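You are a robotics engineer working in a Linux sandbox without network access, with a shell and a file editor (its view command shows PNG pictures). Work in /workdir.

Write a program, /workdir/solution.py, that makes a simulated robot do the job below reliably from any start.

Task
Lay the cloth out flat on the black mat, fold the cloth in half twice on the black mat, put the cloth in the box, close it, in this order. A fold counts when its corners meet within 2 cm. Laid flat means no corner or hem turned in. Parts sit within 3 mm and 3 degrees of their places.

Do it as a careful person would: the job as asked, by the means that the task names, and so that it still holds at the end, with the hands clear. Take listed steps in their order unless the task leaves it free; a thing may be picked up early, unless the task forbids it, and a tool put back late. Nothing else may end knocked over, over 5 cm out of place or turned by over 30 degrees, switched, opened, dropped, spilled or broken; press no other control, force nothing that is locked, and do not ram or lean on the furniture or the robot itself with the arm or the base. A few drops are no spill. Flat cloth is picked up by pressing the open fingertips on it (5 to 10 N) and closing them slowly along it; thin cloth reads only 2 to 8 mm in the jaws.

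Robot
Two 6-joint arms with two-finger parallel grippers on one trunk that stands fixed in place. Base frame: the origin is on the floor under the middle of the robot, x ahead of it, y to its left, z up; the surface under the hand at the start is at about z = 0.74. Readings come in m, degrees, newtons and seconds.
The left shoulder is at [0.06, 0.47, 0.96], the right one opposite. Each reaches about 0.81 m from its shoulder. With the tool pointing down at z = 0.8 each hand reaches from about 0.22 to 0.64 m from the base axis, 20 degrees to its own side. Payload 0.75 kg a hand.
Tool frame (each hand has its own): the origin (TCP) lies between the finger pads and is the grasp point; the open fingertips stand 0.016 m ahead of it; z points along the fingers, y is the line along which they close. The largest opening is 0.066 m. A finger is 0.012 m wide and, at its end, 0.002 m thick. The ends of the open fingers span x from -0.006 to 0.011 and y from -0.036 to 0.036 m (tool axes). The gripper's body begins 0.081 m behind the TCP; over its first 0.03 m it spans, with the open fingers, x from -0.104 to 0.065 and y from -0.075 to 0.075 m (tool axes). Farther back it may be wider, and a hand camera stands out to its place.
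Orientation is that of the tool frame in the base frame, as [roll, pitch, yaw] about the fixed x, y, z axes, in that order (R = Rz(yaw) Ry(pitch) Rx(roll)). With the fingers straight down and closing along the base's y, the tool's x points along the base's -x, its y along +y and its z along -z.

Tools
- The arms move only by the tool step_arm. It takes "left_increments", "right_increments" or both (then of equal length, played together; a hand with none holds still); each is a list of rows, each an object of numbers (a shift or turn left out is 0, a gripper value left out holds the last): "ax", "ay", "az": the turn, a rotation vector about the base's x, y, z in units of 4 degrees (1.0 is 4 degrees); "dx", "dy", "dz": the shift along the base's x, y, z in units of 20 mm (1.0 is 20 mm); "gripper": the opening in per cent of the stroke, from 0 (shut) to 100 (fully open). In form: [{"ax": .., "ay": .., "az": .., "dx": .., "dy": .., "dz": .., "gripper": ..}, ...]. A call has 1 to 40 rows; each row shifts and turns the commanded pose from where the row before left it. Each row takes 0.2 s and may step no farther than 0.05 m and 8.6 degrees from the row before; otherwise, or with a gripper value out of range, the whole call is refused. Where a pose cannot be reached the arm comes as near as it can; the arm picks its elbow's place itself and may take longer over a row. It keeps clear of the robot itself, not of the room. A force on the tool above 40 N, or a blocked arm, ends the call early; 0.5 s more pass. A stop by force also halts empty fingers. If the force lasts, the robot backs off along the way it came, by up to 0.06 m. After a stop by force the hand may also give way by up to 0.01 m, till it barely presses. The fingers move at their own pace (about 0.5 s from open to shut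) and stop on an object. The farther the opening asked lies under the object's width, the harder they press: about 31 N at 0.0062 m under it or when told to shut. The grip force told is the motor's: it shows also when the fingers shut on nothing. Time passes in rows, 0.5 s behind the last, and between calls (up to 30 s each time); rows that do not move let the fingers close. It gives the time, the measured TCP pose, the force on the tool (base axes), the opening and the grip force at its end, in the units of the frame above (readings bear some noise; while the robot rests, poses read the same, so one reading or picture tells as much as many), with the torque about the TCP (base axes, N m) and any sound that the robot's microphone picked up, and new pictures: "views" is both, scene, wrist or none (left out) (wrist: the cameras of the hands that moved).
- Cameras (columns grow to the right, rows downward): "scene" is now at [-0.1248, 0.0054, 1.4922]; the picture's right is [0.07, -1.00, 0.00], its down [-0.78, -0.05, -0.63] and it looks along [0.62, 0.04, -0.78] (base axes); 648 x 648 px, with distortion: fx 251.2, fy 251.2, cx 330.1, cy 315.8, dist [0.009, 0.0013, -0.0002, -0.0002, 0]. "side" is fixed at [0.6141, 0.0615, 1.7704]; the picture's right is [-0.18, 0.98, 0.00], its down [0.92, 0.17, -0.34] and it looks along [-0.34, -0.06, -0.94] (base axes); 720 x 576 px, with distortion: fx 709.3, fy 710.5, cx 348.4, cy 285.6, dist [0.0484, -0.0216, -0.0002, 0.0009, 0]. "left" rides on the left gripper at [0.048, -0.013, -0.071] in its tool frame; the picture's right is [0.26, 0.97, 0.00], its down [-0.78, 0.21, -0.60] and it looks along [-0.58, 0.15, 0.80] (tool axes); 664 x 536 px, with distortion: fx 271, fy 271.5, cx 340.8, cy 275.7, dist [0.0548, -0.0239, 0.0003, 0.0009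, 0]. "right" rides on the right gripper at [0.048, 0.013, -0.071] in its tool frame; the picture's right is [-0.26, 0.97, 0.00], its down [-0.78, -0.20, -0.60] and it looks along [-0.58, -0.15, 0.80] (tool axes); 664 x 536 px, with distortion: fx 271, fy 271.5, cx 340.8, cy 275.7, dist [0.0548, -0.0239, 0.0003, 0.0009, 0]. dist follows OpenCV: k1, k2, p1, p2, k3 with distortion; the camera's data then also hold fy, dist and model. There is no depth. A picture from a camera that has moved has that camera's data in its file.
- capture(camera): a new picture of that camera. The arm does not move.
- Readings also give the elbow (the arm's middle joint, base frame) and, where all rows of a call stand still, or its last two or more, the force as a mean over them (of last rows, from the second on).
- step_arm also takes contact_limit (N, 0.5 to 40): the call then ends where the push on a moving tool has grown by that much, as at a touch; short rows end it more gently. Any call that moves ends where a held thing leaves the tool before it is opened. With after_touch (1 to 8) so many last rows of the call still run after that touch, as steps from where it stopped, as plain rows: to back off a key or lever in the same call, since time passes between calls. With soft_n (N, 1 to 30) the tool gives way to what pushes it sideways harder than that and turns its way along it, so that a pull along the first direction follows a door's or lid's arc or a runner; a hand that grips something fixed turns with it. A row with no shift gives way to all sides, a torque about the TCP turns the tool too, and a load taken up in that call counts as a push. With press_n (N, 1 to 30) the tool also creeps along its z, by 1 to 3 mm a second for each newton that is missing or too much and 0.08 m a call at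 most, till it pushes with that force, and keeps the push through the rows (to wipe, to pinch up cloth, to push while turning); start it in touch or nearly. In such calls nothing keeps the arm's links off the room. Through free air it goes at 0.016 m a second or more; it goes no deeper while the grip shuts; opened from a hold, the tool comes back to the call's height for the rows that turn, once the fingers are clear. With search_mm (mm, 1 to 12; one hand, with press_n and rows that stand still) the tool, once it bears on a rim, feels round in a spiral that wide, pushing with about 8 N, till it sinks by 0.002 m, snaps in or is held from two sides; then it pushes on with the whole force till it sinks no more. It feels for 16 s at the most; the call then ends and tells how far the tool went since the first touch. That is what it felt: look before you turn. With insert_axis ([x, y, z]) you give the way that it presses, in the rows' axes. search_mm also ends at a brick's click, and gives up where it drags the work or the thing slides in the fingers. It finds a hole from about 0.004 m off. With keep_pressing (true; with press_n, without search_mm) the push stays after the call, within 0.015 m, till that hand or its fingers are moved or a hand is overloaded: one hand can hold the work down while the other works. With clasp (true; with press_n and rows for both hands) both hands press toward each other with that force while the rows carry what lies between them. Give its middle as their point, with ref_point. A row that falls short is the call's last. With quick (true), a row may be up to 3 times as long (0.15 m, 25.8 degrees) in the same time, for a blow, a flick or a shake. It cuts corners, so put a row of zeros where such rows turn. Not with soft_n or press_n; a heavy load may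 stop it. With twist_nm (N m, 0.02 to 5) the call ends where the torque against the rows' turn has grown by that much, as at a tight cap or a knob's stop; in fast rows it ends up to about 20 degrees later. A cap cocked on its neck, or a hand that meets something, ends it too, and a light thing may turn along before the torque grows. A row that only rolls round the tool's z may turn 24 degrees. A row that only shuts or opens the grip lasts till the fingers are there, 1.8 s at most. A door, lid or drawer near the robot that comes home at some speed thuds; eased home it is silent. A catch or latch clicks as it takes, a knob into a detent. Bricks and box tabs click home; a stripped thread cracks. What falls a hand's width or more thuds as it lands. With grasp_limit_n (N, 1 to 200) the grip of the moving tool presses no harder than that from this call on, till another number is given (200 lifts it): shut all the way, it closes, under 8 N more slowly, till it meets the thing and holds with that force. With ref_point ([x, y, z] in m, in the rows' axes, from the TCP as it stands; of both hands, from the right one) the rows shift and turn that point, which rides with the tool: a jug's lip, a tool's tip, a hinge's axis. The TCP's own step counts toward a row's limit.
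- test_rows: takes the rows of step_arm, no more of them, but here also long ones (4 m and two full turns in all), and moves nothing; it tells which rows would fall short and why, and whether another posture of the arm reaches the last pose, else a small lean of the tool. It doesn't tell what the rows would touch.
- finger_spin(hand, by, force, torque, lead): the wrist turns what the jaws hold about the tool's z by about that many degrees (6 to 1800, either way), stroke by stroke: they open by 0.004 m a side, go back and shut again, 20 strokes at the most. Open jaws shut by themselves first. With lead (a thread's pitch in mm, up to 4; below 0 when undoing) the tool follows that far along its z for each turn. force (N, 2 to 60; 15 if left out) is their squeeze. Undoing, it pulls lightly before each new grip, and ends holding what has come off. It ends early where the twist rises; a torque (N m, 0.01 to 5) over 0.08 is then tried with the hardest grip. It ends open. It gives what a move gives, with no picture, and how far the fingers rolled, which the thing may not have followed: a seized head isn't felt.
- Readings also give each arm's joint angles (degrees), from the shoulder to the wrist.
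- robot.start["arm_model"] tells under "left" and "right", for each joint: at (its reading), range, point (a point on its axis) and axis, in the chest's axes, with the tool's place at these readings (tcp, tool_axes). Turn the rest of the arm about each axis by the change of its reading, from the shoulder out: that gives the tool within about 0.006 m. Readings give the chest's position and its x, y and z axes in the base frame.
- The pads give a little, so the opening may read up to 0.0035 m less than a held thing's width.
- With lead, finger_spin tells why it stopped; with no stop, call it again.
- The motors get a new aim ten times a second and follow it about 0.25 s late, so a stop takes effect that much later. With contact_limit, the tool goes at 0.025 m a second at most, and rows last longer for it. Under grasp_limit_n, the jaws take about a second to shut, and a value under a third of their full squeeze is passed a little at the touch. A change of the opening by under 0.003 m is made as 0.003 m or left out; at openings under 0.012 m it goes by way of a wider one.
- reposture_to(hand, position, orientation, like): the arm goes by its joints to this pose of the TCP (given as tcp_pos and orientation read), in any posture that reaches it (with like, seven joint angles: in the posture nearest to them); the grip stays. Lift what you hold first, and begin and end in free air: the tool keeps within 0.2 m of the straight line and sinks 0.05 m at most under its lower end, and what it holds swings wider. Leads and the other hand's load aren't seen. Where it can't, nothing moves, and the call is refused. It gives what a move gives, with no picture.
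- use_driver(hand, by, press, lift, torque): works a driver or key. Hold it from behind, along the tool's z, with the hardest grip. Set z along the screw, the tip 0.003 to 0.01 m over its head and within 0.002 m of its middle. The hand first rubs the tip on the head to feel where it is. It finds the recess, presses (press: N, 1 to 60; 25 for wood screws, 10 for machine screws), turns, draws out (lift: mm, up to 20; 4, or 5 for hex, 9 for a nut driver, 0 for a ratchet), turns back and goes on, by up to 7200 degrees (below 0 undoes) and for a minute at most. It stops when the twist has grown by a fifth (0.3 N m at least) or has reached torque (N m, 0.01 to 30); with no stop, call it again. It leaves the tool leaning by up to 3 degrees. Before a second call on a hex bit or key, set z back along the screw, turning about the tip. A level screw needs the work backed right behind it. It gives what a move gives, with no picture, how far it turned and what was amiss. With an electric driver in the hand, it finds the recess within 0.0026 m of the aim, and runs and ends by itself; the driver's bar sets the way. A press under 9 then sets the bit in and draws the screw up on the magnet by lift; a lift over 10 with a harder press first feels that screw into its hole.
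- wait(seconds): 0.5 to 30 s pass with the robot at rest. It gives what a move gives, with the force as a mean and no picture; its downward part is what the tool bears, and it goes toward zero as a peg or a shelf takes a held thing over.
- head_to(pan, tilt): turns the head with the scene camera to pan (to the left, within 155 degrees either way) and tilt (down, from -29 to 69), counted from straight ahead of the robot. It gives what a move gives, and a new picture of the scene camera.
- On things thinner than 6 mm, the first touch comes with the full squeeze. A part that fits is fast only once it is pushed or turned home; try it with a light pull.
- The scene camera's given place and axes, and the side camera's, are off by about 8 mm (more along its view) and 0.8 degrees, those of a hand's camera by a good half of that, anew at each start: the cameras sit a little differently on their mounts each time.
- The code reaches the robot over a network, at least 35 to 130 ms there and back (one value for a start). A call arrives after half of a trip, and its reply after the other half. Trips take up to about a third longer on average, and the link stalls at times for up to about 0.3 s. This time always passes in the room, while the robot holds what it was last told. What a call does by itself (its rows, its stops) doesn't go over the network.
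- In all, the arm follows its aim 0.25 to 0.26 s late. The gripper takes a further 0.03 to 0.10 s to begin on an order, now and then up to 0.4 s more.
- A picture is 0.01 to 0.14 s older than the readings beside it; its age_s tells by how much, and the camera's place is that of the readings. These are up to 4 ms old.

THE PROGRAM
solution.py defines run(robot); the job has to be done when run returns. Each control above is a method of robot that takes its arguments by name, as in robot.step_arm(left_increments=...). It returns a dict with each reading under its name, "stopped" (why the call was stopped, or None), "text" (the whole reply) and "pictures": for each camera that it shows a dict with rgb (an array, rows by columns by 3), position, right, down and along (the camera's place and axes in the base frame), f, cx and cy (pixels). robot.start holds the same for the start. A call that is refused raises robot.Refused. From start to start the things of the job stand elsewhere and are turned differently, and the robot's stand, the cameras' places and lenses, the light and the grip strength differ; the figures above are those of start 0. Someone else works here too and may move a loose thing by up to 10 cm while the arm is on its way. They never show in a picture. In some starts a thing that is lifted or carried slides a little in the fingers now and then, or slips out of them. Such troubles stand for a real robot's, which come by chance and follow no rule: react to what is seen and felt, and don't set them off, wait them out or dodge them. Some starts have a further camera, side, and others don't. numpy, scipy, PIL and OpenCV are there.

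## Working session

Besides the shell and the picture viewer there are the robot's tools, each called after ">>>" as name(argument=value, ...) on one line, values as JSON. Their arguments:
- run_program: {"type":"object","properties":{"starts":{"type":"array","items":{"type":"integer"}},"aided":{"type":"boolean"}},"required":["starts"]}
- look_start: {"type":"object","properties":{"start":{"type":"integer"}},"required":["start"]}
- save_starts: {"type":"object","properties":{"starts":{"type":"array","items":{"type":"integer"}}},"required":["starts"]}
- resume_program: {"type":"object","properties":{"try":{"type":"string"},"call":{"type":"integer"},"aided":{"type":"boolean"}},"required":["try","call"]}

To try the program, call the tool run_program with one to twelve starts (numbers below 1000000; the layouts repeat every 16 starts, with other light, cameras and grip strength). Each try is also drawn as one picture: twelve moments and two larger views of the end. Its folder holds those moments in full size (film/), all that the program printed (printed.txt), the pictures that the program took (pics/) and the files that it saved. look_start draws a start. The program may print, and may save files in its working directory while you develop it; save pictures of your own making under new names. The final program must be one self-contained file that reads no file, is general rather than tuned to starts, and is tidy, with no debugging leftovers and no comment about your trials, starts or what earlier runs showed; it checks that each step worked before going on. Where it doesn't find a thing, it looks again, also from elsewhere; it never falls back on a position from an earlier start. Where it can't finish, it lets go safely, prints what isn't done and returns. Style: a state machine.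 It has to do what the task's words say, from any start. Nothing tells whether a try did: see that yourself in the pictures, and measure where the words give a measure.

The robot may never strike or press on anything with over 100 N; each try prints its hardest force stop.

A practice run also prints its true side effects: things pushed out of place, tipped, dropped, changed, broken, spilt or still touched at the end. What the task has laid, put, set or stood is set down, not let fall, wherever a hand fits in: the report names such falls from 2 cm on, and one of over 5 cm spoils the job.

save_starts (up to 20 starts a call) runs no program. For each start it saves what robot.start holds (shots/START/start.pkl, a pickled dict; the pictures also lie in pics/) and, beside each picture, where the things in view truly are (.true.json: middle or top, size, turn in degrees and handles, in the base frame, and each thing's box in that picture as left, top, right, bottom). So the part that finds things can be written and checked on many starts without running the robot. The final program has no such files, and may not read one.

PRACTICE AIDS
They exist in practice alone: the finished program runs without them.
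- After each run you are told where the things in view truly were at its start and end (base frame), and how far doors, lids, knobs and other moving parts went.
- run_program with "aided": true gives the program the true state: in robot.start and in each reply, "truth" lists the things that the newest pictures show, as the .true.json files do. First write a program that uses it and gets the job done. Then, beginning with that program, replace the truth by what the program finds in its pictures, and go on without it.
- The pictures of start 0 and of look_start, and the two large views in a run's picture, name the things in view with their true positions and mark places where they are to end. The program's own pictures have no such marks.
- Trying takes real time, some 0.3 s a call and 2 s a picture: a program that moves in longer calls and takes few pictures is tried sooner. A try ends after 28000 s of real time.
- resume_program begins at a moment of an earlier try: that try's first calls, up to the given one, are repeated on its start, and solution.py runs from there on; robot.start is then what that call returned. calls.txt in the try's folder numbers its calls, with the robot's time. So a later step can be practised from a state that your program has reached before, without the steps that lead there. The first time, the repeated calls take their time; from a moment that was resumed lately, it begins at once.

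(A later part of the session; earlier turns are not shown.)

```bash
cd /workdir && ls && ls src dev old && wc -l src/*.py dev/*.py && cat src/a_head.py src/b_arm.py
```

```text
__pycache__
dev
log.txt
old
pics
runs
shots
solution.py
src
start0
view
dev:
_state.py
cal1.py
cal2.py
cal3.py
common.py
cyc.py
devhdr.py
e1.py
e10.py
e11.py
e12.py
e13.py
e14.py
e15.py
e16.py
e2.py
e3.py
e4.py
e5.py
e6.py
e7.py
e8.py
e9.py
fold.py
fr.py
fr2.py
hdr.py
kin.py
lab.py
lg
lib0.py
mk.sh
mkr.sh
mont.py
obs.py
off.py
sh.py
t_cal.py
t_col.py
t_handle.py
t_model.py

old:
lab_v1.py
src_v1

src:
a_head.py
b_arm.py
c_rigid.py
d_room.py
e_sight.py
f_hands.py
h_fold.py
    93 src/a_head.py
   294 src/b_arm.py
   207 src/c_rigid.py
   185 src/d_room.py
    88 src/e_sight.py
   130 src/f_hands.py
   108 src/h_fold.py
     1 dev/_state.py
    46 dev/cal1.py
    40 dev/cal2.py
    21 dev/cal3.py
   194 dev/common.py
    12 dev/cyc.py
     8 dev/devhdr.py
    17 dev/e1.py
    25 dev/e10.py
    23 dev/e11.py
    26 dev/e12.py
   125 dev/e13.py
    34 dev/e14.py
     9 dev/e15.py
     6 dev/e16.py
    17 dev/e2.py
    16 dev/e3.py
    14 dev/e4.py
    23 dev/e5.py
    41 dev/e6.py
    31 dev/e7.py
    23 dev/e8.py
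    54 dev/e9.py
   129 dev/fold.py
    14 dev/fr.py
    21 dev/fr2.py
     3 dev/hdr.py
    19 dev/kin.py
    61 dev/lab.py
    73 dev/lib0.py
    15 dev/mont.py
    25 dev/obs.py
    13 dev/off.py
     8 dev/sh.py
    35 dev/t_cal.py
    15 dev/t_col.py
    12 dev/t_handle.py
    37 dev/t_model.py
  2391 total
"""Spread a crumpled cloth, fold it twice, put it in its box and close the box."""
import math

import cv2
import numpy as np
from scipy import ndimage
from scipy.optimize import least_squares
from scipy.spatial import ConvexHull
from scipy.spatial.transform import Rotation

SIDES = ("left", "right")
SIGN = {"left": 1.0, "right": -1.0}
OTHER = {"left": "right", "right": "left"}
NEAREST_HAND = {"box": "left", "lid": "right"}
UP = np.array([0.0, 0.0, 1.0])

TABLE = 0.740                 # height of the mat
TIP = 0.016                   # fingertips ahead of the TCP
STROKE = 0.066                # largest opening of the jaws
BOX_HALF, BOX_HEIGHT = 0.108, 0.060
LID_PLATE = (0.010, 0.014)    # lower and upper face of the lid's plate over its foot
LID_HEIGHT = 0.039            # top of its handle
CLOTH = 0.315                 # side of the cloth


class Trouble(Exception):
    """A step cannot be carried out."""


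# ---------------------------------------------------------------- geometry

def rot_x(deg):
    c, s = math.cos(math.radians(deg)), math.sin(math.radians(deg))
    return np.array([[1, 0, 0], [0, c, -s], [0, s, c]])


def rot_y(deg):
    c, s = math.cos(math.radians(deg)), math.sin(math.radians(deg))
    return np.array([[c, 0, s], [0, 1, 0], [-s, 0, c]])


def rot_z(deg):
    c, s = math.cos(math.radians(deg)), math.sin(math.radians(deg))
    return np.array([[c, -s, 0], [s, c, 0], [0, 0, 1]])


def turn(vector):
    """Matrix of a rotation vector in degrees."""
    return cv2.Rodrigues(np.radians(np.asarray(vector, float)))[0]


def turn_vector(matrix):
    return Rotation.from_matrix(matrix).as_rotvec(degrees=True)


def norm(v):
    return float(np.linalg.norm(v))


def unit(v):
    return np.asarray(v, float) / max(norm(v), 1e-9)


def heading(v):
    return math.degrees(math.atan2(v[1], v[0]))


def direction(deg):
    return np.array([math.cos(math.radians(deg)), math.sin(math.radians(deg))])


def across(v):
    return np.array([-v[1], v[0]])


def wrap(deg, period=360.0):
    return (deg + period / 2) % period - period / 2


def at_height(xy, z):
    return np.array([xy[0], xy[1], z], float)


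def hand_axes(closing, lean=0.0):
    """Fingers down, closing along the heading `closing`, leaned about that line."""
    return rot_z(closing - 90.0) @ rot_y(180.0 - lean)


def square(place, half):
    """The four corners of a square at place = (x, y, yaw)."""
    u = direction(place[2]) * half
    return np.array([place[:2] + a * u + b * across(u) for a, b in ((1, 1), (-1, 1), (-1, -1), (1, -1))])


# ---------------------------------------------------------------- arms

class Arm:
    """Kinematics of one arm, with its calibration and the state of its soft joints.

    Joints (degrees): waist, shoulder, elbow, forearm roll, wrist pitch, wrist roll.
    """
    LOW = np.array([-110.0, -60.0, 6.0, -80.0, 10.0, -165.0])
    HIGH = np.array([110.0, 77.5, 150.0, 80.0, 118.0, 165.0])
    BAND = np.array([0.12, 0.92, 0.42, 0.10, 0.15, 0.12])       # half the dead band of friction
    GIVE = np.array([0.8, 0.25, 0.23, 3.0, 0.9, 3.0])           # degrees per N m

    def __init__(self, side, start):
        model = start["arm_model"][side]
        points = np.array(model["point"])
        self.side = side
        self.shoulder = points[1] + np.array(start["chest position"])
        self.upper = norm(points[3] - points[1])
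        self.fore = norm(points[5] - points[3])
        self.hand = norm(model["tcp"] - points[5])
        self.offsets = np.zeros(6)          # true minus read joint angles
        self.shift = np.zeros(3)            # true minus given place of the arm's foot
        self.slack = np.zeros(6)            # where each joint stands in its dead band, -1 to 1
        self.read(start)
        self.rebase()
        picture = start["pictures"][side]
        p, R = self.forward(self.q)
        self.lens = picture
        self.given_mount = (R.T @ (np.array(picture["position"]) - p), R.T @ camera_axes(picture))
        self.mount = self.given_mount

    def correct(self, errors):
        """Takes joint offsets (degrees), the camera's shift and turn (mm, degrees) and the foot's shift (mm)."""
        position, axes = self.given_mount
        self.offsets = errors[:6]
        self.mount = (position + axes @ errors[6:9] / 1000, axes @ turn(errors[9:12]))
        self.shift = errors[12:15] / 1000

    def frames(self, q):
        a = rot_z(q[0]) @ rot_y(q[1])
        b = a @ rot_y(q[2])
        c = b @ rot_z(q[3])
        R = c @ rot_y(q[4]) @ rot_z(q[5])
        elbow = self.shoulder + a[:, 2] * self.upper
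        wrist = elbow + b[:, 2] * self.fore
        axes = np.array([UP, a[:, 1], a[:, 1], b[:, 2], c[:, 1], R[:, 2]])
        points = np.array([self.shoulder, self.shoulder, elbow, wrist, wrist, wrist])
        return wrist + R[:, 2] * self.hand, R, axes, points

    def forward(self, q):
        return self.frames(q)[:2]

    def inverse(self, p, R):
        w = p - R[:, 2] * self.hand - self.shoulder
        cos = (w @ w - self.upper ** 2 - self.fore ** 2) / (2 * self.upper * self.fore)
        elbow = math.acos(min(1.0, max(-1.0, cos)))
        shoulder = math.atan2(math.hypot(w[0], w[1]), w[2]) - math.atan2(
            self.fore * math.sin(elbow), self.upper + self.fore * math.cos(elbow))
        waist, shoulder, elbow = heading(w), math.degrees(shoulder), math.degrees(elbow)
        W = (rot_z(waist) @ rot_y(shoulder + elbow)).T @ R
        wrist = (math.atan2(W[1, 2], W[0, 2]), math.acos(min(1.0, max(-1.0, W[2, 2]))),
                 math.atan2(W[2, 1], -W[2, 0]))
        return np.r_[waist, shoulder, elbow, np.degrees(wrist)]

    def joints_for(self, p, R):
        """The joint readings at which the tool truly has this pose."""
        return self.inverse(p - self.shift, R) - self.offsets

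    def pose_at(self, q):
        """The true pose of the tool at these joint readings."""
        p, R = self.forward(q + self.offsets)
        return p + self.shift, R

    def margin(self, p, R):
        """Degrees left to the nearest joint limit; below zero where the pose is out of reach."""
        q = self.joints_for(p, R)
        return float(min((q - self.LOW).min(), (self.HIGH - q).min()))

    @staticmethod
    def sag(q):
        a, b, c = np.sin(np.radians([q[1], q[1] + q[2], q[1] + q[2] + q[4]]))
        return np.array([0.0, 0.85 * a + 0.95 * b, 0.28 * b, 0.0, 0.2 * c, 0.0])

    def read(self, reply):
        R = Rotation.from_euler("xyz", reply[self.side + "_orientation"], degrees=True).as_matrix()
        self.q = self.inverse(np.array(reply[self.side + "_tcp_pos"]), R)
        self.p, self.R = self.pose_at(self.q)
        self.opening = reply[self.side + "_opening"]
        self.force = np.array(reply.get(self.side + "_mean force", reply[self.side + "_wrist_force"]))

    def rebase(self):
        """In free air, the motors' aim follows from where the arm has come to rest."""
        self.goal = self.q.copy()
        self.aim = self.q - self.sag(self.q) + self.BAND * self.slack

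    def rows(self, path):
        """Rows for step_arm along (joints, opening, push) steps, made good for sag and friction."""
        rows = []
        p0, R0 = self.forward(self.aim)
        for q, opening, push in path:
            bend = np.zeros(6)
            if push:
                p, _, axes, points = self.frames(q)
                bend = self.GIVE * np.einsum("ij,ij->i", np.cross(points - p, UP * push), axes)
            moving = np.abs(q - self.goal) > 0.04
            self.slack = np.where(moving, np.sign(q - self.goal), self.slack)
            self.goal = np.where(moving, q, self.goal)
            self.aim = q - self.sag(q) + self.BAND * self.slack + bend
            p1, R1 = self.forward(self.aim)
            shift, twist = (p1 - p0) / 0.02, turn_vector(R1 @ R0.T) / 4.0
            shift *= min(1.0, 2.45 / max(norm(shift), 1e-9))
            twist *= min(1.0, 2.1 / max(norm(twist), 1e-9))
            p0, R0 = p0 + shift * 0.02, turn(twist * 4.0) @ R0
            row = dict(zip(("dx", "dy", "dz", "ax", "ay", "az"), map(float, np.r_[shift, twist].round(6))))
            if opening is not None:
                row["gripper"] = float(np.clip(100.0 * opening / STROKE, 0.0, 100.0))
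            rows.append(row)
        self.aim = self.inverse(p0, R0)
        return rows

    def camera_pose(self, q):
        p, R = self.pose_at(q)
        return p + R @ self.mount[0], R @ self.mount[1]


# ---------------------------------------------------------------- cameras

def camera_axes(picture):
    u, _, v = np.linalg.svd(np.array([picture["right"], picture["down"], picture["along"]], float).T)
    return u @ v


class View:
    """A picture with the pose of its camera."""

    def __init__(self, name, picture, q=None, opening=None):
        self.name, self.q, self.opening = name, q, opening
        self.rgb = np.asarray(picture["rgb"])
        self.given_pose = np.array(picture["position"], float), camera_axes(picture)
        self.C, self.R = self.given_pose
        self.f = picture["f"]
        self.K = np.array([[self.f, 0, picture["cx"]], [0, picture.get("fy", self.f), picture["cy"]], [0, 0, 1.0]])
        self.dist = np.array(picture.get("dist", np.zeros(5)), float)
        self.free = np.ones(self.rgb.shape[:2], bool)       # pixels that no finger covers

    def project(self, points):
        c = (np.asarray(points, float).reshape(-1, 3) - self.C) @ self.R
        x = c[:, :2] / np.maximum(c[:, 2:], 1e-3)
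        r2 = np.minimum((x * x).sum(1, keepdims=True), 2.6)
        k1, k2, p1, p2, k3 = self.dist
        xy = x[:, :1] * x[:, 1:]
        tangential = np.hstack([2 * p1 * xy + p2 * (r2 + 2 * x[:, :1] ** 2), 2 * p2 * xy + p1 * (r2 + 2 * x[:, 1:] ** 2)])
        x = x * (1 + r2 * (k1 + r2 * (k2 + r2 * k3))) + np.where(r2 < 2.6, tangential, 0.0)
        return x * [self.K[0, 0], self.K[1, 1]] + self.K[:2, 2]

    def normalised(self, pixels):
        return cv2.undistortPoints(np.asarray(pixels, float).reshape(-1, 1, 2), self.K, self.dist).reshape(-1, 2)

    def rays(self, pixels):
        x = self.normalised(pixels)
        return np.c_[x, np.ones(len(x))] @ self.R.T

    def on_plane(self, pixels, z):
        d = self.rays(pixels)
        return self.C + d * (z - self.C[2]) / np.minimum(d[:, 2:], -1e-3)

    def region(self, points):
        """Mask of the convex hull of these points in space."""
        mask = np.zeros(self.rgb.shape[:2], np.uint8)
        hull = cv2.convexHull(np.clip(self.project(points), -4000, 4000).astype(np.int32))
        return cv2.fillConvexPoly(mask, hull, 1) > 0


def finger_points(opening, side):
    """Points in the tool frame whose hull holds one finger (side is 1 or -1)."""
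    levels = ((0.017, -0.005, 0.008, 0.004), (-0.032, -0.015, 0.018, 0.037), (-0.06, -0.025, 0.014, 0.038))
    return np.array([[x, side * (opening / 2 + y), z] for z, x0, x1, wide in levels
                     for x in (x0, x1) for y in (-0.003, wide)])


# ---------------------------------------------------------------- the robot

class Rig:
    """Moves the arms in true base coordinates and takes calibrated pictures."""

    def __init__(self, robot):
        self.robot = robot
        self.arms = {side: Arm(side, robot.start) for side in SIDES}
        self.scene_error = np.zeros(6)
        self.reply = robot.start
        self.stopped = None

    def take(self, reply):
        self.reply = reply
        for arm in self.arms.values():
            arm.read(reply)

    def play(self, paths, contact=False, **options):
        """Runs equally long paths of (joints, opening, push); False if the robot stopped early."""
        length = len(next(iter(paths.values())))
        for first in range(0, length, 40):
            rows = {side + "_increments": self.arms[side].rows(path[first:first + 40]) for side, path in paths.items()}
            self.take(self.robot.step_arm(**rows, **options))
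            self.stopped = self.reply["stopped"]
            if self.stopped:
                break
        for side in paths:
            arm = self.arms[side]
            if self.stopped:
                arm.goal, arm.aim = arm.q.copy(), arm.q.copy()
            elif not contact:
                arm.rebase()
        return not self.stopped

    def follow(self, routes, opening=None, step=0.025, twist=6.0, rest=1, **options):
        """Straight lines through the poses (p, R) of each hand's route, the hands in step."""
        starts = {side: self.arms[side].pose_at(self.arms[side].goal) for side in routes}
        paths = {side: [] for side in routes}
        for leg in range(len(next(iter(routes.values())))):
            moves = {side: (route[leg][0] - starts[side][0], turn_vector(route[leg][1] @ starts[side][1].T))
                     for side, route in routes.items()}
            count = max(1, math.ceil(max(max(norm(d) / step, norm(w) / twist) for d, w in moves.values())))
            for side, (d, w) in moves.items():
                p, R = starts[side]
                paths[side] += [(self.arms[side].joints_for(p + d * t, turn(w * t) @ R), opening, 0.0)
                                for t in np.arange(1, count + 1) / count]
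                starts[side] = routes[side][leg]
        return self.play({side: path + path[-1:] * rest for side, path in paths.items()}, **options)

    def go(self, poses, **options):
        return self.follow({side: [pose] for side, pose in poses.items()}, **options)

    def settle(self, poses, within=0.0012, tries=3, **options):
        """Goes to these poses and corrects what is left."""
        for _ in range(tries):
            if not self.go(poses, **options):
                return False
            if all(norm(self.arms[side].p - p) < within for side, (p, _) in poses.items()):
                break
        return True

    def swing(self, poses, opening=None, rest=1):
        """Moves through free air by the joints."""
        goals = {side: self.arms[side].joints_for(*pose) for side, pose in poses.items()}
        count = 1
        for side, q in goals.items():
            arm = self.arms[side]
            way = [arm.forward(arm.goal + (q - arm.goal) * t) for t in np.linspace(0, 1, 9)]
            for (p0, R0), (p1, R1) in zip(way, way[1:]):
                count = max(count, math.ceil(8 * max(norm(p1 - p0) / 0.04, norm(turn_vector(R1 @ R0.T)) / 7.8)))
        steps = np.r_[np.arange(1, count + 1) / count, np.ones(rest)]
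        return self.play({side: [(self.arms[side].goal + (q - self.arms[side].goal) * t, opening, 0.0) for t in steps]
                          for side, q in goals.items()})

    def parked(self, side):
        arm = self.arms[side]
        return arm.shoulder + [0.25, -0.05 * SIGN[side], 0.06], hand_axes(90.0 - 11.0 * SIGN[side])

    def park(self, sides=SIDES, opening=None):
        self.swing({side: self.parked(side) for side in sides}, opening)

    def look(self, name):
        picture = self.robot.capture(camera=name)["pictures"][name]
        arm = self.arms.get(name)
        return self.place_view(View(name, picture, arm.q.copy(), arm.opening) if arm else View(name, picture))

    def pose_of(self, view):
        if view.name in self.arms:
            return self.arms[view.name].camera_pose(view.q)
        return view.given_pose[0] + self.scene_error[:3] / 1000, turn(self.scene_error[3:]) @ view.given_pose[1]

    def place_view(self, view):
        """Gives the view its calibrated pose and masks the fingers in it."""
        view.C, view.R = self.pose_of(view)
        if view.name in self.arms:
            arm = self.arms[view.name]
            p, R = arm.pose_at(view.q)
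            covered = np.zeros_like(view.free)
            for finger in (1, -1):
                covered |= view.region(p + finger_points(view.opening, finger) @ R.T)
            view.free = ~ndimage.binary_dilation(np.maximum.accumulate(covered, axis=0), iterations=5)
        return view

    def viewpoint(self, side, target, distance, lean, roll, row=115):
        """Tool pose from which the hand's camera sees the target above the fingers."""
        arm = self.arms[side]
        ray = arm.mount[1] @ unit([0.0, (row - arm.lens["cy"]) / arm.lens["f"], 1.0])
        p = np.asarray(target, float)
        for _ in range(4):
            R = rot_z(heading(p - arm.shoulder)) @ rot_y(180.0 - lean) @ rot_z(roll)
            p = target - R @ (ray * distance + arm.mount[0])
        return p, R
```

```bash
cd /workdir && cat src/c_rigid.py src/d_room.py
```

```text
# ---------------------------------------------------------------- box and lid in pictures

def mat_colour(view):
    """Median colour of the dark, grey pixels on the table."""
    xs, ys = np.meshgrid(np.linspace(0.26, 0.8, 50), np.linspace(-0.55, 0.55, 90))
    values, seen = sample(view, view.rgb, np.c_[xs.ravel(), ys.ravel(), np.full(xs.size, TABLE)])
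    values = values[seen & (values.max(1) - values.min(1) < 0.3 * values.max(1))]
    if len(values) < 20:
        return np.full(3, 70.0)
    return np.median(values[values.sum(1) <= np.percentile(values.sum(1), 45)], axis=0)


def balanced(view):
    """The picture in units of the mat's colour."""
    if not hasattr(view, "relative"):
        view.relative = (view.rgb / np.maximum(mat_colour(view), 8.0)).astype(np.float32)
    return view.relative


def sample(view, image, points):
    """Values of the image at these points in space, and which of them are in plain view."""
    pixels = view.project(points)
    height, width = view.free.shape
    seen = ((np.asarray(points).reshape(-1, 3) - view.C) @ view.R[:, 2] > 0.02)
    seen &= (pixels > 1).all(1) & (pixels < [width - 2, height - 2]).all(1)
    pixels = np.where(seen[:, None], pixels, 0.0)
    seen &= view.free[pixels[:, 1].astype(int), pixels[:, 0].astype(int)]
    planes = [image] if image.ndim == 2 else [image[..., k] for k in range(image.shape[2])]
    values = [ndimage.map_coordinates(plane, pixels.T[::-1], order=1, output=float) for plane in planes]
    return (values[0] if image.ndim == 2 else np.stack(values, 1)), seen


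def score_image(view, kind):
    """Near 1 on the lid or the box, near 0 on the mat."""
    im = balanced(view)
    if kind == "lid":
        return np.clip((im[..., 2] - np.maximum(im[..., 0], 0.8 * im[..., 1]) - 0.15) / 1.0, 0, 1.6)
    return np.clip(im.min(2) - 0.8 * (im.max(2) - im.min(2)) - 0.6, 0, 2.0)


def block(kind, place, foot=TABLE):
    """Corners of the lid's plate or of the box."""
    heights = LID_PLATE if kind == "lid" else (0.0, BOX_HEIGHT)
    return np.array([at_height(c, foot + z) for z in heights for c in square(np.asarray(place), BOX_HALF)])


def trace(view, score, vertices, reach, pose=None):
    """Edge points near the outline of a block: (normalised point, first vertex, second vertex)."""
    C, R = view.C, view.R
    if pose is not None:
        view.C, view.R = pose
    ring = ConvexHull(view.project(vertices)).vertices
    middle = view.project(vertices.mean(0))[0]
    found = [np.zeros((0, 4))]
    offsets = np.arange(-reach, reach + 0.01, 0.5)
    smooth = cv2.GaussianBlur(np.minimum(score, 1.0) if reach > 5 else score, (0, 0), 0.6 + reach / 30)
    for a, b in zip(ring, np.roll(ring, -1)):
        upright = norm(vertices[a] - vertices[b]) < 0.1
        in_shadow = max(a, b) < 4 and norm(vertices[4] - vertices[0]) > 0.02
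        if upright or in_shadow:
            continue
        along = np.linspace(0.06, 0.94, 24)[:, None]
        points = vertices[a] + (vertices[b] - vertices[a]) * along
        _, seen = sample(view, smooth, points)
        pixels = view.project(points)
        normals = np.array([unit(across(t)) for t in np.gradient(pixels, axis=0)])
        normals *= np.sign(((pixels - middle) * normals).sum(1))[:, None]
        line = pixels[:, None] + normals[:, None] * offsets[None, :, None]
        at = [line[..., 1], line[..., 0]]
        drop = -np.gradient(ndimage.map_coordinates(smooth, at, order=1, mode="nearest"), axis=1)
        drop *= ndimage.map_coordinates(view.free.astype(np.uint8), at, order=0)
        for i in np.flatnonzero(seen):
            k = int(drop[i].argmax())
            near = slice(max(0, k - 4), k + 5)
            if drop[i, near].sum() > 0.2 and 0 < k < len(offsets) - 1:
                weights = np.maximum(drop[i, near] - 0.3 * drop[i, k], 0)
                edge = pixels[i] + normals[i] * (weights @ offsets[near] / weights.sum())
                found.append(np.r_[view.normalised(edge)[0], a, b][None])
    view.C, view.R = C, R
    return np.vstack(found)


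def misfit(pose, vertices, edge, f):
    """Distances in pixels from traced edge points to the block's edges."""
    c = (vertices - pose[0]) @ pose[1]
    lines = np.cross(c[edge[:, 2].astype(int)], c[edge[:, 3].astype(int)])
    return f * ((lines[:, :2] * edge[:, :2]).sum(1) + lines[:, 2]) / np.hypot(lines[:, 0], lines[:, 1])


def lock_on(view, kind, place):
    """Traces a block's outline although the camera's pose is only roughly known."""
    score, vertices = score_image(view, kind), block(kind, place)
    reaches = (48, 24, 10, 4) if view.q is not None else (4,)
    shift = np.zeros(6)

    def pose(x):
        return view.C + x[:3] / 1000, turn(x[3:]) @ view.R

    for reach in reaches:
        edge = trace(view, score, vertices, reach, pose(shift))
        if len(edge) < 16:
            return edge[:0]
        spread = max(0.5, reach / 8)
        shift = least_squares(lambda x: np.r_[misfit(pose(x), vertices, edge, view.f) / spread, x[:3] / 30, x[3:] / 6],
                              shift, loss="cauchy").x
    return edge[np.abs(misfit(pose(shift), vertices, edge, view.f)) < 1.2]


def fit_place(views, kind, place, reaches, foot=TABLE):
    """The place (x, y, yaw) of the lid or box that fits calibrated views, and how much of its outline agrees."""
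    place = np.array(place, float)
    scores = [score_image(view, kind) for view in views]
    scale = np.array([0.001, 0.001, 0.5])

    def errors(x):
        vertices = block(kind, place + x * scale, foot)
        return np.concatenate([misfit((v.C, v.R), vertices, e, v.f) for v, e in zip(views, edges)])

    for reach in reaches:
        edges = [trace(v, s, block(kind, place, foot), reach) for v, s in zip(views, scores)]
        if sum(map(len, edges)) < 16:
            return place, 0
        step = least_squares(lambda x: np.r_[errors(x) / max(0.5, reach / 6), x / 50], np.zeros(3), loss="cauchy").x
        good = int((np.abs(errors(step)) < 1.5).sum())
        place = place + step * scale
    return place, good


def search_block(view, kind):
    """Rough place of the lid or the box anywhere on the table, or None."""
    cell = 0.006
    xs, ys = np.meshgrid(np.arange(0.06, 0.96, cell), np.arange(-0.78, 0.78, cell), indexing="ij")
    height = TABLE + (LID_PLATE[1] if kind == "lid" else BOX_HEIGHT / 2)
    values, seen = sample(view, np.minimum(score_image(view, kind), 1.0), np.c_[xs.ravel(), ys.ravel(), np.full(xs.size, height)])
    top = (values * seen).reshape(xs.shape).astype(np.float32)
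    grid = np.stack(np.meshgrid(*[np.arange(-36, 37) * cell] * 2, indexing="ij"), -1)
    allowed = (xs > 0.24) & (xs < 0.78) & (np.abs(ys) < 0.58)
    best = (0.0, None)
    for yaw in np.arange(0, 90, 5.0):
        u, v = grid @ direction(yaw), grid @ across(direction(yaw))
        means = [cv2.filter2D(top, -1, (k / k.sum()).astype(np.float32)) for k in
                 [(np.abs(u) < 0.104) & (np.abs(v) < 0.104)] +
                 [(np.abs(a - 0.135) < 0.02) & (np.abs(b) < 0.108) for a, b in ((u, v), (-u, v), (v, u), (-v, u))]]
        around = np.sort(means[1:], axis=0)
        contrast = (means[0] - 0.2 * around[3] - 0.5 * around[2] - 0.15 * (around[1] + around[0])) * allowed
        k = np.unravel_index(contrast.argmax(), contrast.shape)
        if contrast[k] > best[0]:
            best = (contrast[k], np.array([xs[k], ys[k], yaw]))
    return best[1] if best[0] > 0.3 else None


def handle_heading(views, place, foot=TABLE):
    """Heading of the lid's handle: its top is lighter than what lies close around it."""
    lengthwise = np.r_[-0.026:-0.0139:7j, 0.014:0.026:7j]
    contrasts = []
    for yaw in (place[2], place[2] + 90.0):
        u, v = direction(yaw), across(direction(yaw))
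        total = 0.0
        for view in views:
            light = np.log(view.rgb.mean(2) + 4.0)
            lines = [sample(view, light, [at_height(place[:2] + a * u + b * v, foot + LID_HEIGHT) for a in lengthwise])
                     for b in (-0.013, -0.004, 0.004, 0.013)]
            seen = np.all([line[1] for line in lines], axis=0)
            total += ((lines[1][0] + lines[2][0] - lines[0][0] - lines[3][0]) * seen).sum()
        contrasts.append(total)
    return place[2] + 90.0 * int(np.argmax(contrasts))


def calibrate(rig, sightings, places):
    """Fits the arms' and cameras' errors, and the places of box and lid, to their outlines.

    sightings are (kind, view); returns the places and, for each sighting, whether it agrees.
    """
    joint, mount, base = [1.2, 0.7, 0.7, 2.0, 2.0, 2.0], [4, 4, 7, 0.5, 0.5, 0.5], [7, 5, 3]
    spread = np.r_[joint, mount, base, joint, mount, base, [8, 8, 12, 0.9, 0.9, 0.9], [60, 60, 15] * 2]

    def apply(x):
        x = x * spread
        rig.arms["left"].correct(x[:15])
        rig.arms["right"].correct(x[15:30])
        rig.scene_error = x[30:36]
        return {kind: places[kind] + y * [0.001, 0.001, 1] for kind, y in (("lid", x[36:39]), ("box", x[39:]))}

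    def errors(x):
        blocks = {kind: block(kind, place) for kind, place in apply(x).items()}
        return [misfit(rig.pose_of(view), blocks[kind], edge, view.f) for (kind, view), edge in zip(sightings, edges)]

    def solve(x, scale):
        return least_squares(lambda x: np.concatenate(errors(x) + [x * 0.7]), x, loss="cauchy", f_scale=scale, max_nfev=15).x

    x = np.zeros(len(spread))
    apply(x)
    edges = [lock_on(rig.place_view(view), kind, places[kind])[::2]
             if view.name in ("scene", NEAREST_HAND[kind]) else np.zeros((0, 4)) for kind, view in sightings]
    for scale in (15.0, 4.0, 1.5):
        x = solve(x, scale)
    for reach, scale in ((16, 2.0), (7, 1.0), (4, 0.8)):
        found = apply(x)
        edges = [trace(rig.place_view(view), score_image(view, kind), block(kind, found[kind]), min(reach, 16 if view.q is not None else 4))
                 for kind, view in sightings]
        x = solve(x, scale)
    agrees = [int((np.abs(e) < 1.0).sum()) >= max(14, 0.6 * len(e)) for e in errors(x)]
    found = apply(x)
    rig.take(rig.reply)
    return found, agrees


# ---------------------------------------------------------------- room for the hands

def hand_outline():
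    """Points on the gripper's body and camera, in the tool frame."""
    body = [(x, y, z) for x in np.linspace(-0.104, 0.065, 7) for y in np.linspace(-0.075, 0.075, 6) for z in (-0.081, -0.111)]
    camera = [(x, y, -0.066) for x in (0.03, 0.065) for y in (-0.03, 0.0, 0.03)]
    wrist = [(x, y, z) for x in (-0.04, 0.04) for y in (-0.04, 0.04) for z in (-0.16, -0.21)]
    return np.array(body + camera + wrist)


class Room:
    """What stands round the cloth, and hand poses that keep clear of it."""
    HAND = hand_outline()
    FIXTURES = (((-0.33, 0.0, 0.0), (0.5, 2.0), 0.835),      # the robot's own stand
                ((1.32, 0.0, 0.0), (0.5, 2.0), 2.0),         # the wall behind the table
                ((0.5, 1.10, 0.0), (2.0, 0.5), 2.0),         # the wall at its left
                ((0.85, 0.55, 0.0), (0.21, 0.22), 0.89))     # what is stored in their corner

    def __init__(self, rig):
        self.rig = rig
        self.places = {}

    def obstacles(self, without=()):
        solids = list(self.FIXTURES)
        if "box" in self.places and "box" not in without:
            solids.append((self.places["box"], (BOX_HALF, BOX_HALF), TABLE + BOX_HEIGHT))
        if "lid" in self.places and "lid" not in without:
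            solids.append((self.places["lid"], (BOX_HALF, BOX_HALF), TABLE + LID_PLATE[1]))
            solids.append((self.places["lid"], (0.03, 0.009), TABLE + LID_HEIGHT))
        return solids

    def gaps(self, points, without=()):
        """Distance of each point from the nearest obstacle; below zero inside it."""
        gaps = []
        for place, half, top in self.obstacles(without):
            u = direction(place[2])
            d = points[:, :2] - np.asarray(place[:2])
            out = np.c_[np.abs(d @ u) - half[0], np.abs(d @ across(u)) - half[1], points[:, 2] - top]
            gaps.append(np.linalg.norm(np.maximum(out, 0), axis=1) + np.minimum(out.max(1), 0))
        return np.min(gaps, axis=0)

    def floor_gaps(self, points, without=()):
        """The same for points (x, y) on the mat."""
        points = np.asarray(points, float).reshape(-1, 2)
        return self.gaps(np.c_[points, np.full(len(points), TABLE - 1.0)], without)

    def clearance(self, p, R, opening=0.0, without=()):
        body = p + self.HAND @ R.T
        fingers = p + np.vstack([finger_points(opening, 1), finger_points(opening, -1)]) @ R.T
        return min(self.gaps(np.vstack([body, fingers]), without).min(), body[:, 2].min() - TABLE)

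    def pose(self, side, tip, closing, opening=0.0, level=True, without=(), least=0.0):
        """The most upright pose with the fingertips at `tip`, or None.

        With `level` the hand leans only about its closing line, so that both fingers meet the mat.
        """
        arm = self.rig.arms[side]
        outward = unit((tip - arm.shoulder)[:2])
        for lean in np.arange(least, 46.0 if level else 76.0, 3.0):
            if level:
                choices = [hand_axes(closing, lean * s) for s in (1, -1)]
                choices.sort(key=lambda R: -R[:2, 2] @ outward)
            else:
                choices = [turn(at_height(-across(outward) * lean, 0.0)) @ hand_axes(closing)]
            for R in choices:
                p = tip - R @ [0.002, 0.0, TIP] + UP * 0.008 * math.sin(math.radians(lean))
                if arm.margin(p, R) > 2.5 and self.clearance(p, R, opening, without) > 0.006:
                    return p, R
        return None

    def apart(self, poses):
        """Distance between the two hands and forearms at these poses."""
        gaps, forearms = [], []
        for side, (p, R) in poses.items():
            other_p, other_R = poses[OTHER[side]]
            joints = self.rig.arms[side].frames(self.rig.arms[side].inverse(p, R))[3]
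            forearms.append(np.linspace(joints[2], joints[3], 8))
            points = np.vstack([p + np.vstack([self.HAND, finger_points(0.04, 1), finger_points(0.04, -1)]) @ R.T, forearms[-1]])
            local = (points - other_p) @ other_R
            for middle, half in (((-0.02, 0, -0.105), (0.085, 0.075, 0.03)), ((0, 0, -0.03), (0.02, 0.05, 0.046)),
                                 ((0, 0, -0.17), (0.045, 0.045, 0.05))):
                gaps.append(np.linalg.norm(np.maximum(np.abs(local - middle) - half, 0), axis=1).min())
        return min(min(gaps), np.linalg.norm(forearms[0][:, None] - forearms[1], axis=2).min() - 0.08)

    def grip(self, side, point, inward, opening, bite=None, layers=1, beside=None, leeway=0):
        """The easiest Grip closing along `inward`, or None.

        Without `bite` it is a flat pinch centred on the point; with it, the point is on the cloth's
        edge and the inner finger stands that far inside.
        """
        best = None
        for off in sorted(range(-leeway, leeway + 1, 15), key=abs):
            line = direction(heading(inward) + off)
            middle = point + line * (bite - opening / 2) if bite else point
            for flip in (0.0, 180.0):
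                closing = self.natural(side, middle, heading(line))
                closing -= math.copysign(flip, closing - self.natural(side, middle, None))
                if best and 0.4 * abs(off) + flip / 18 >= best.cost:
                    continue
                pose = self.pose(side, at_height(middle, TABLE), closing, opening)
                if pose is None:
                    continue
                grip = Grip(side, pose, closing, opening, line if bite else None, layers)
                grip.cost = lean_of(pose) + 0.4 * abs(off) + flip / 18
                ends = (grip.at(opening), grip.at(0.0))
                if min(self.rig.arms[side].margin(*end) for end in ends) < 0.0 or self.clearance(*ends[1]) < 0.0:
                    continue
                if beside and min(self.apart({side: end, OTHER[side]: beside}) for end in ends) < 0.015:
                    continue
                if best is None or grip.cost < best.cost:
                    best = grip
        return best

    def leanings(self, side, tip, axes, without=()):
        """(lean, pose) for each reachable way to lean these tool axes with the fingertips at `tip`."""
        found = []
        for lean in (0, 6, 12, 20, 30, 42, 55):
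            for towards in range(0, 360, 30) if lean else (0,):
                pose = with_tip(tip, leaned(axes, direction(towards), lean))
                if self.rig.arms[side].margin(*pose) > 2.5 and self.clearance(*pose, without=without) > 0.006:
                    found.append((lean, pose))
        return found

    def pair(self, tips, axes, last, steady):
        """Poses of two hands close together; the `steady` one keeps its tool axes if it can."""
        options = {side: [(lean * (4.0 if side == steady else 1.0) + 0.5 * norm(turn_vector(pose[1] @ last[side][1].T)), pose)
                          for lean, pose in self.leanings(side, tips[side], axes[side])] for side in SIDES}
        pairs = sorted(((a[0] + b[0], a[1], b[1]) for a in options["left"] for b in options["right"]), key=lambda pair: pair[0])
        for _, left, right in pairs:
            if self.apart({"left": left, "right": right}) > 0.015:
                return {"left": left, "right": right}
        raise Trouble("the hands have no room beside each other")

    def natural(self, side, point, closing):
        """Of the two headings along a closing line, the one that turns the wrist less."""
        ahead = heading(np.asarray(point)[:2] - self.rig.arms[side].shoulder[:2]) + 90.0
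        return ahead if closing is None else ahead + wrap(closing - ahead, 180.0)


def lean_of(pose):
    return math.degrees(math.acos(min(1.0, -pose[1][2, 2])))


def raised(pose, height):
    return pose[0] + UP * height, pose[1]


def tip_of(pose):
    return pose[0] + pose[1] @ [0.002, 0.0, TIP]



def with_tip(tip, R):
    return tip - R @ [0.002, 0.0, TIP], R


def leaned(R, towards, degrees):
    """Tool axes turned so that the fingers point more to the given side."""
    return turn(at_height(-across(towards) * degrees, 0.0)) @ R


def tilted(pose, towards, rise, opening):
    """The pose with the finger on the given side higher than the other by `rise`."""
    sine = min(0.2, rise / (opening + 0.002))
    return with_tip(tip_of(pose) + UP * sine * (opening + 0.002) / 2, leaned(pose[1], towards, math.degrees(math.asin(sine))))


class Grip:
    """One hand's way of taking the cloth.

    A flat pinch has both fingers on the cloth and takes its top layer. A gather rests one finger
    on the cloth and sweeps the other along the mat against the edge, which takes all the layers.
    """

    def __init__(self, side, pose, closing, opening, inward, layers):
        self.side, self.pose, self.closing, self.opening = side, pose, closing, opening
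        self.inward, self.layers, self.cost = inward, layers, 0.0

    def at(self, opening):
        """The pose of the hand when the jaws have closed to this opening."""
        if self.inward is None:
            return self.pose
        moved = self.pose[0] + at_height(self.inward * (self.opening - opening) / 2, 0.0), self.pose[1]
        return tilted(moved, self.inward, 0.001 + 0.0012 * self.layers, opening)
```

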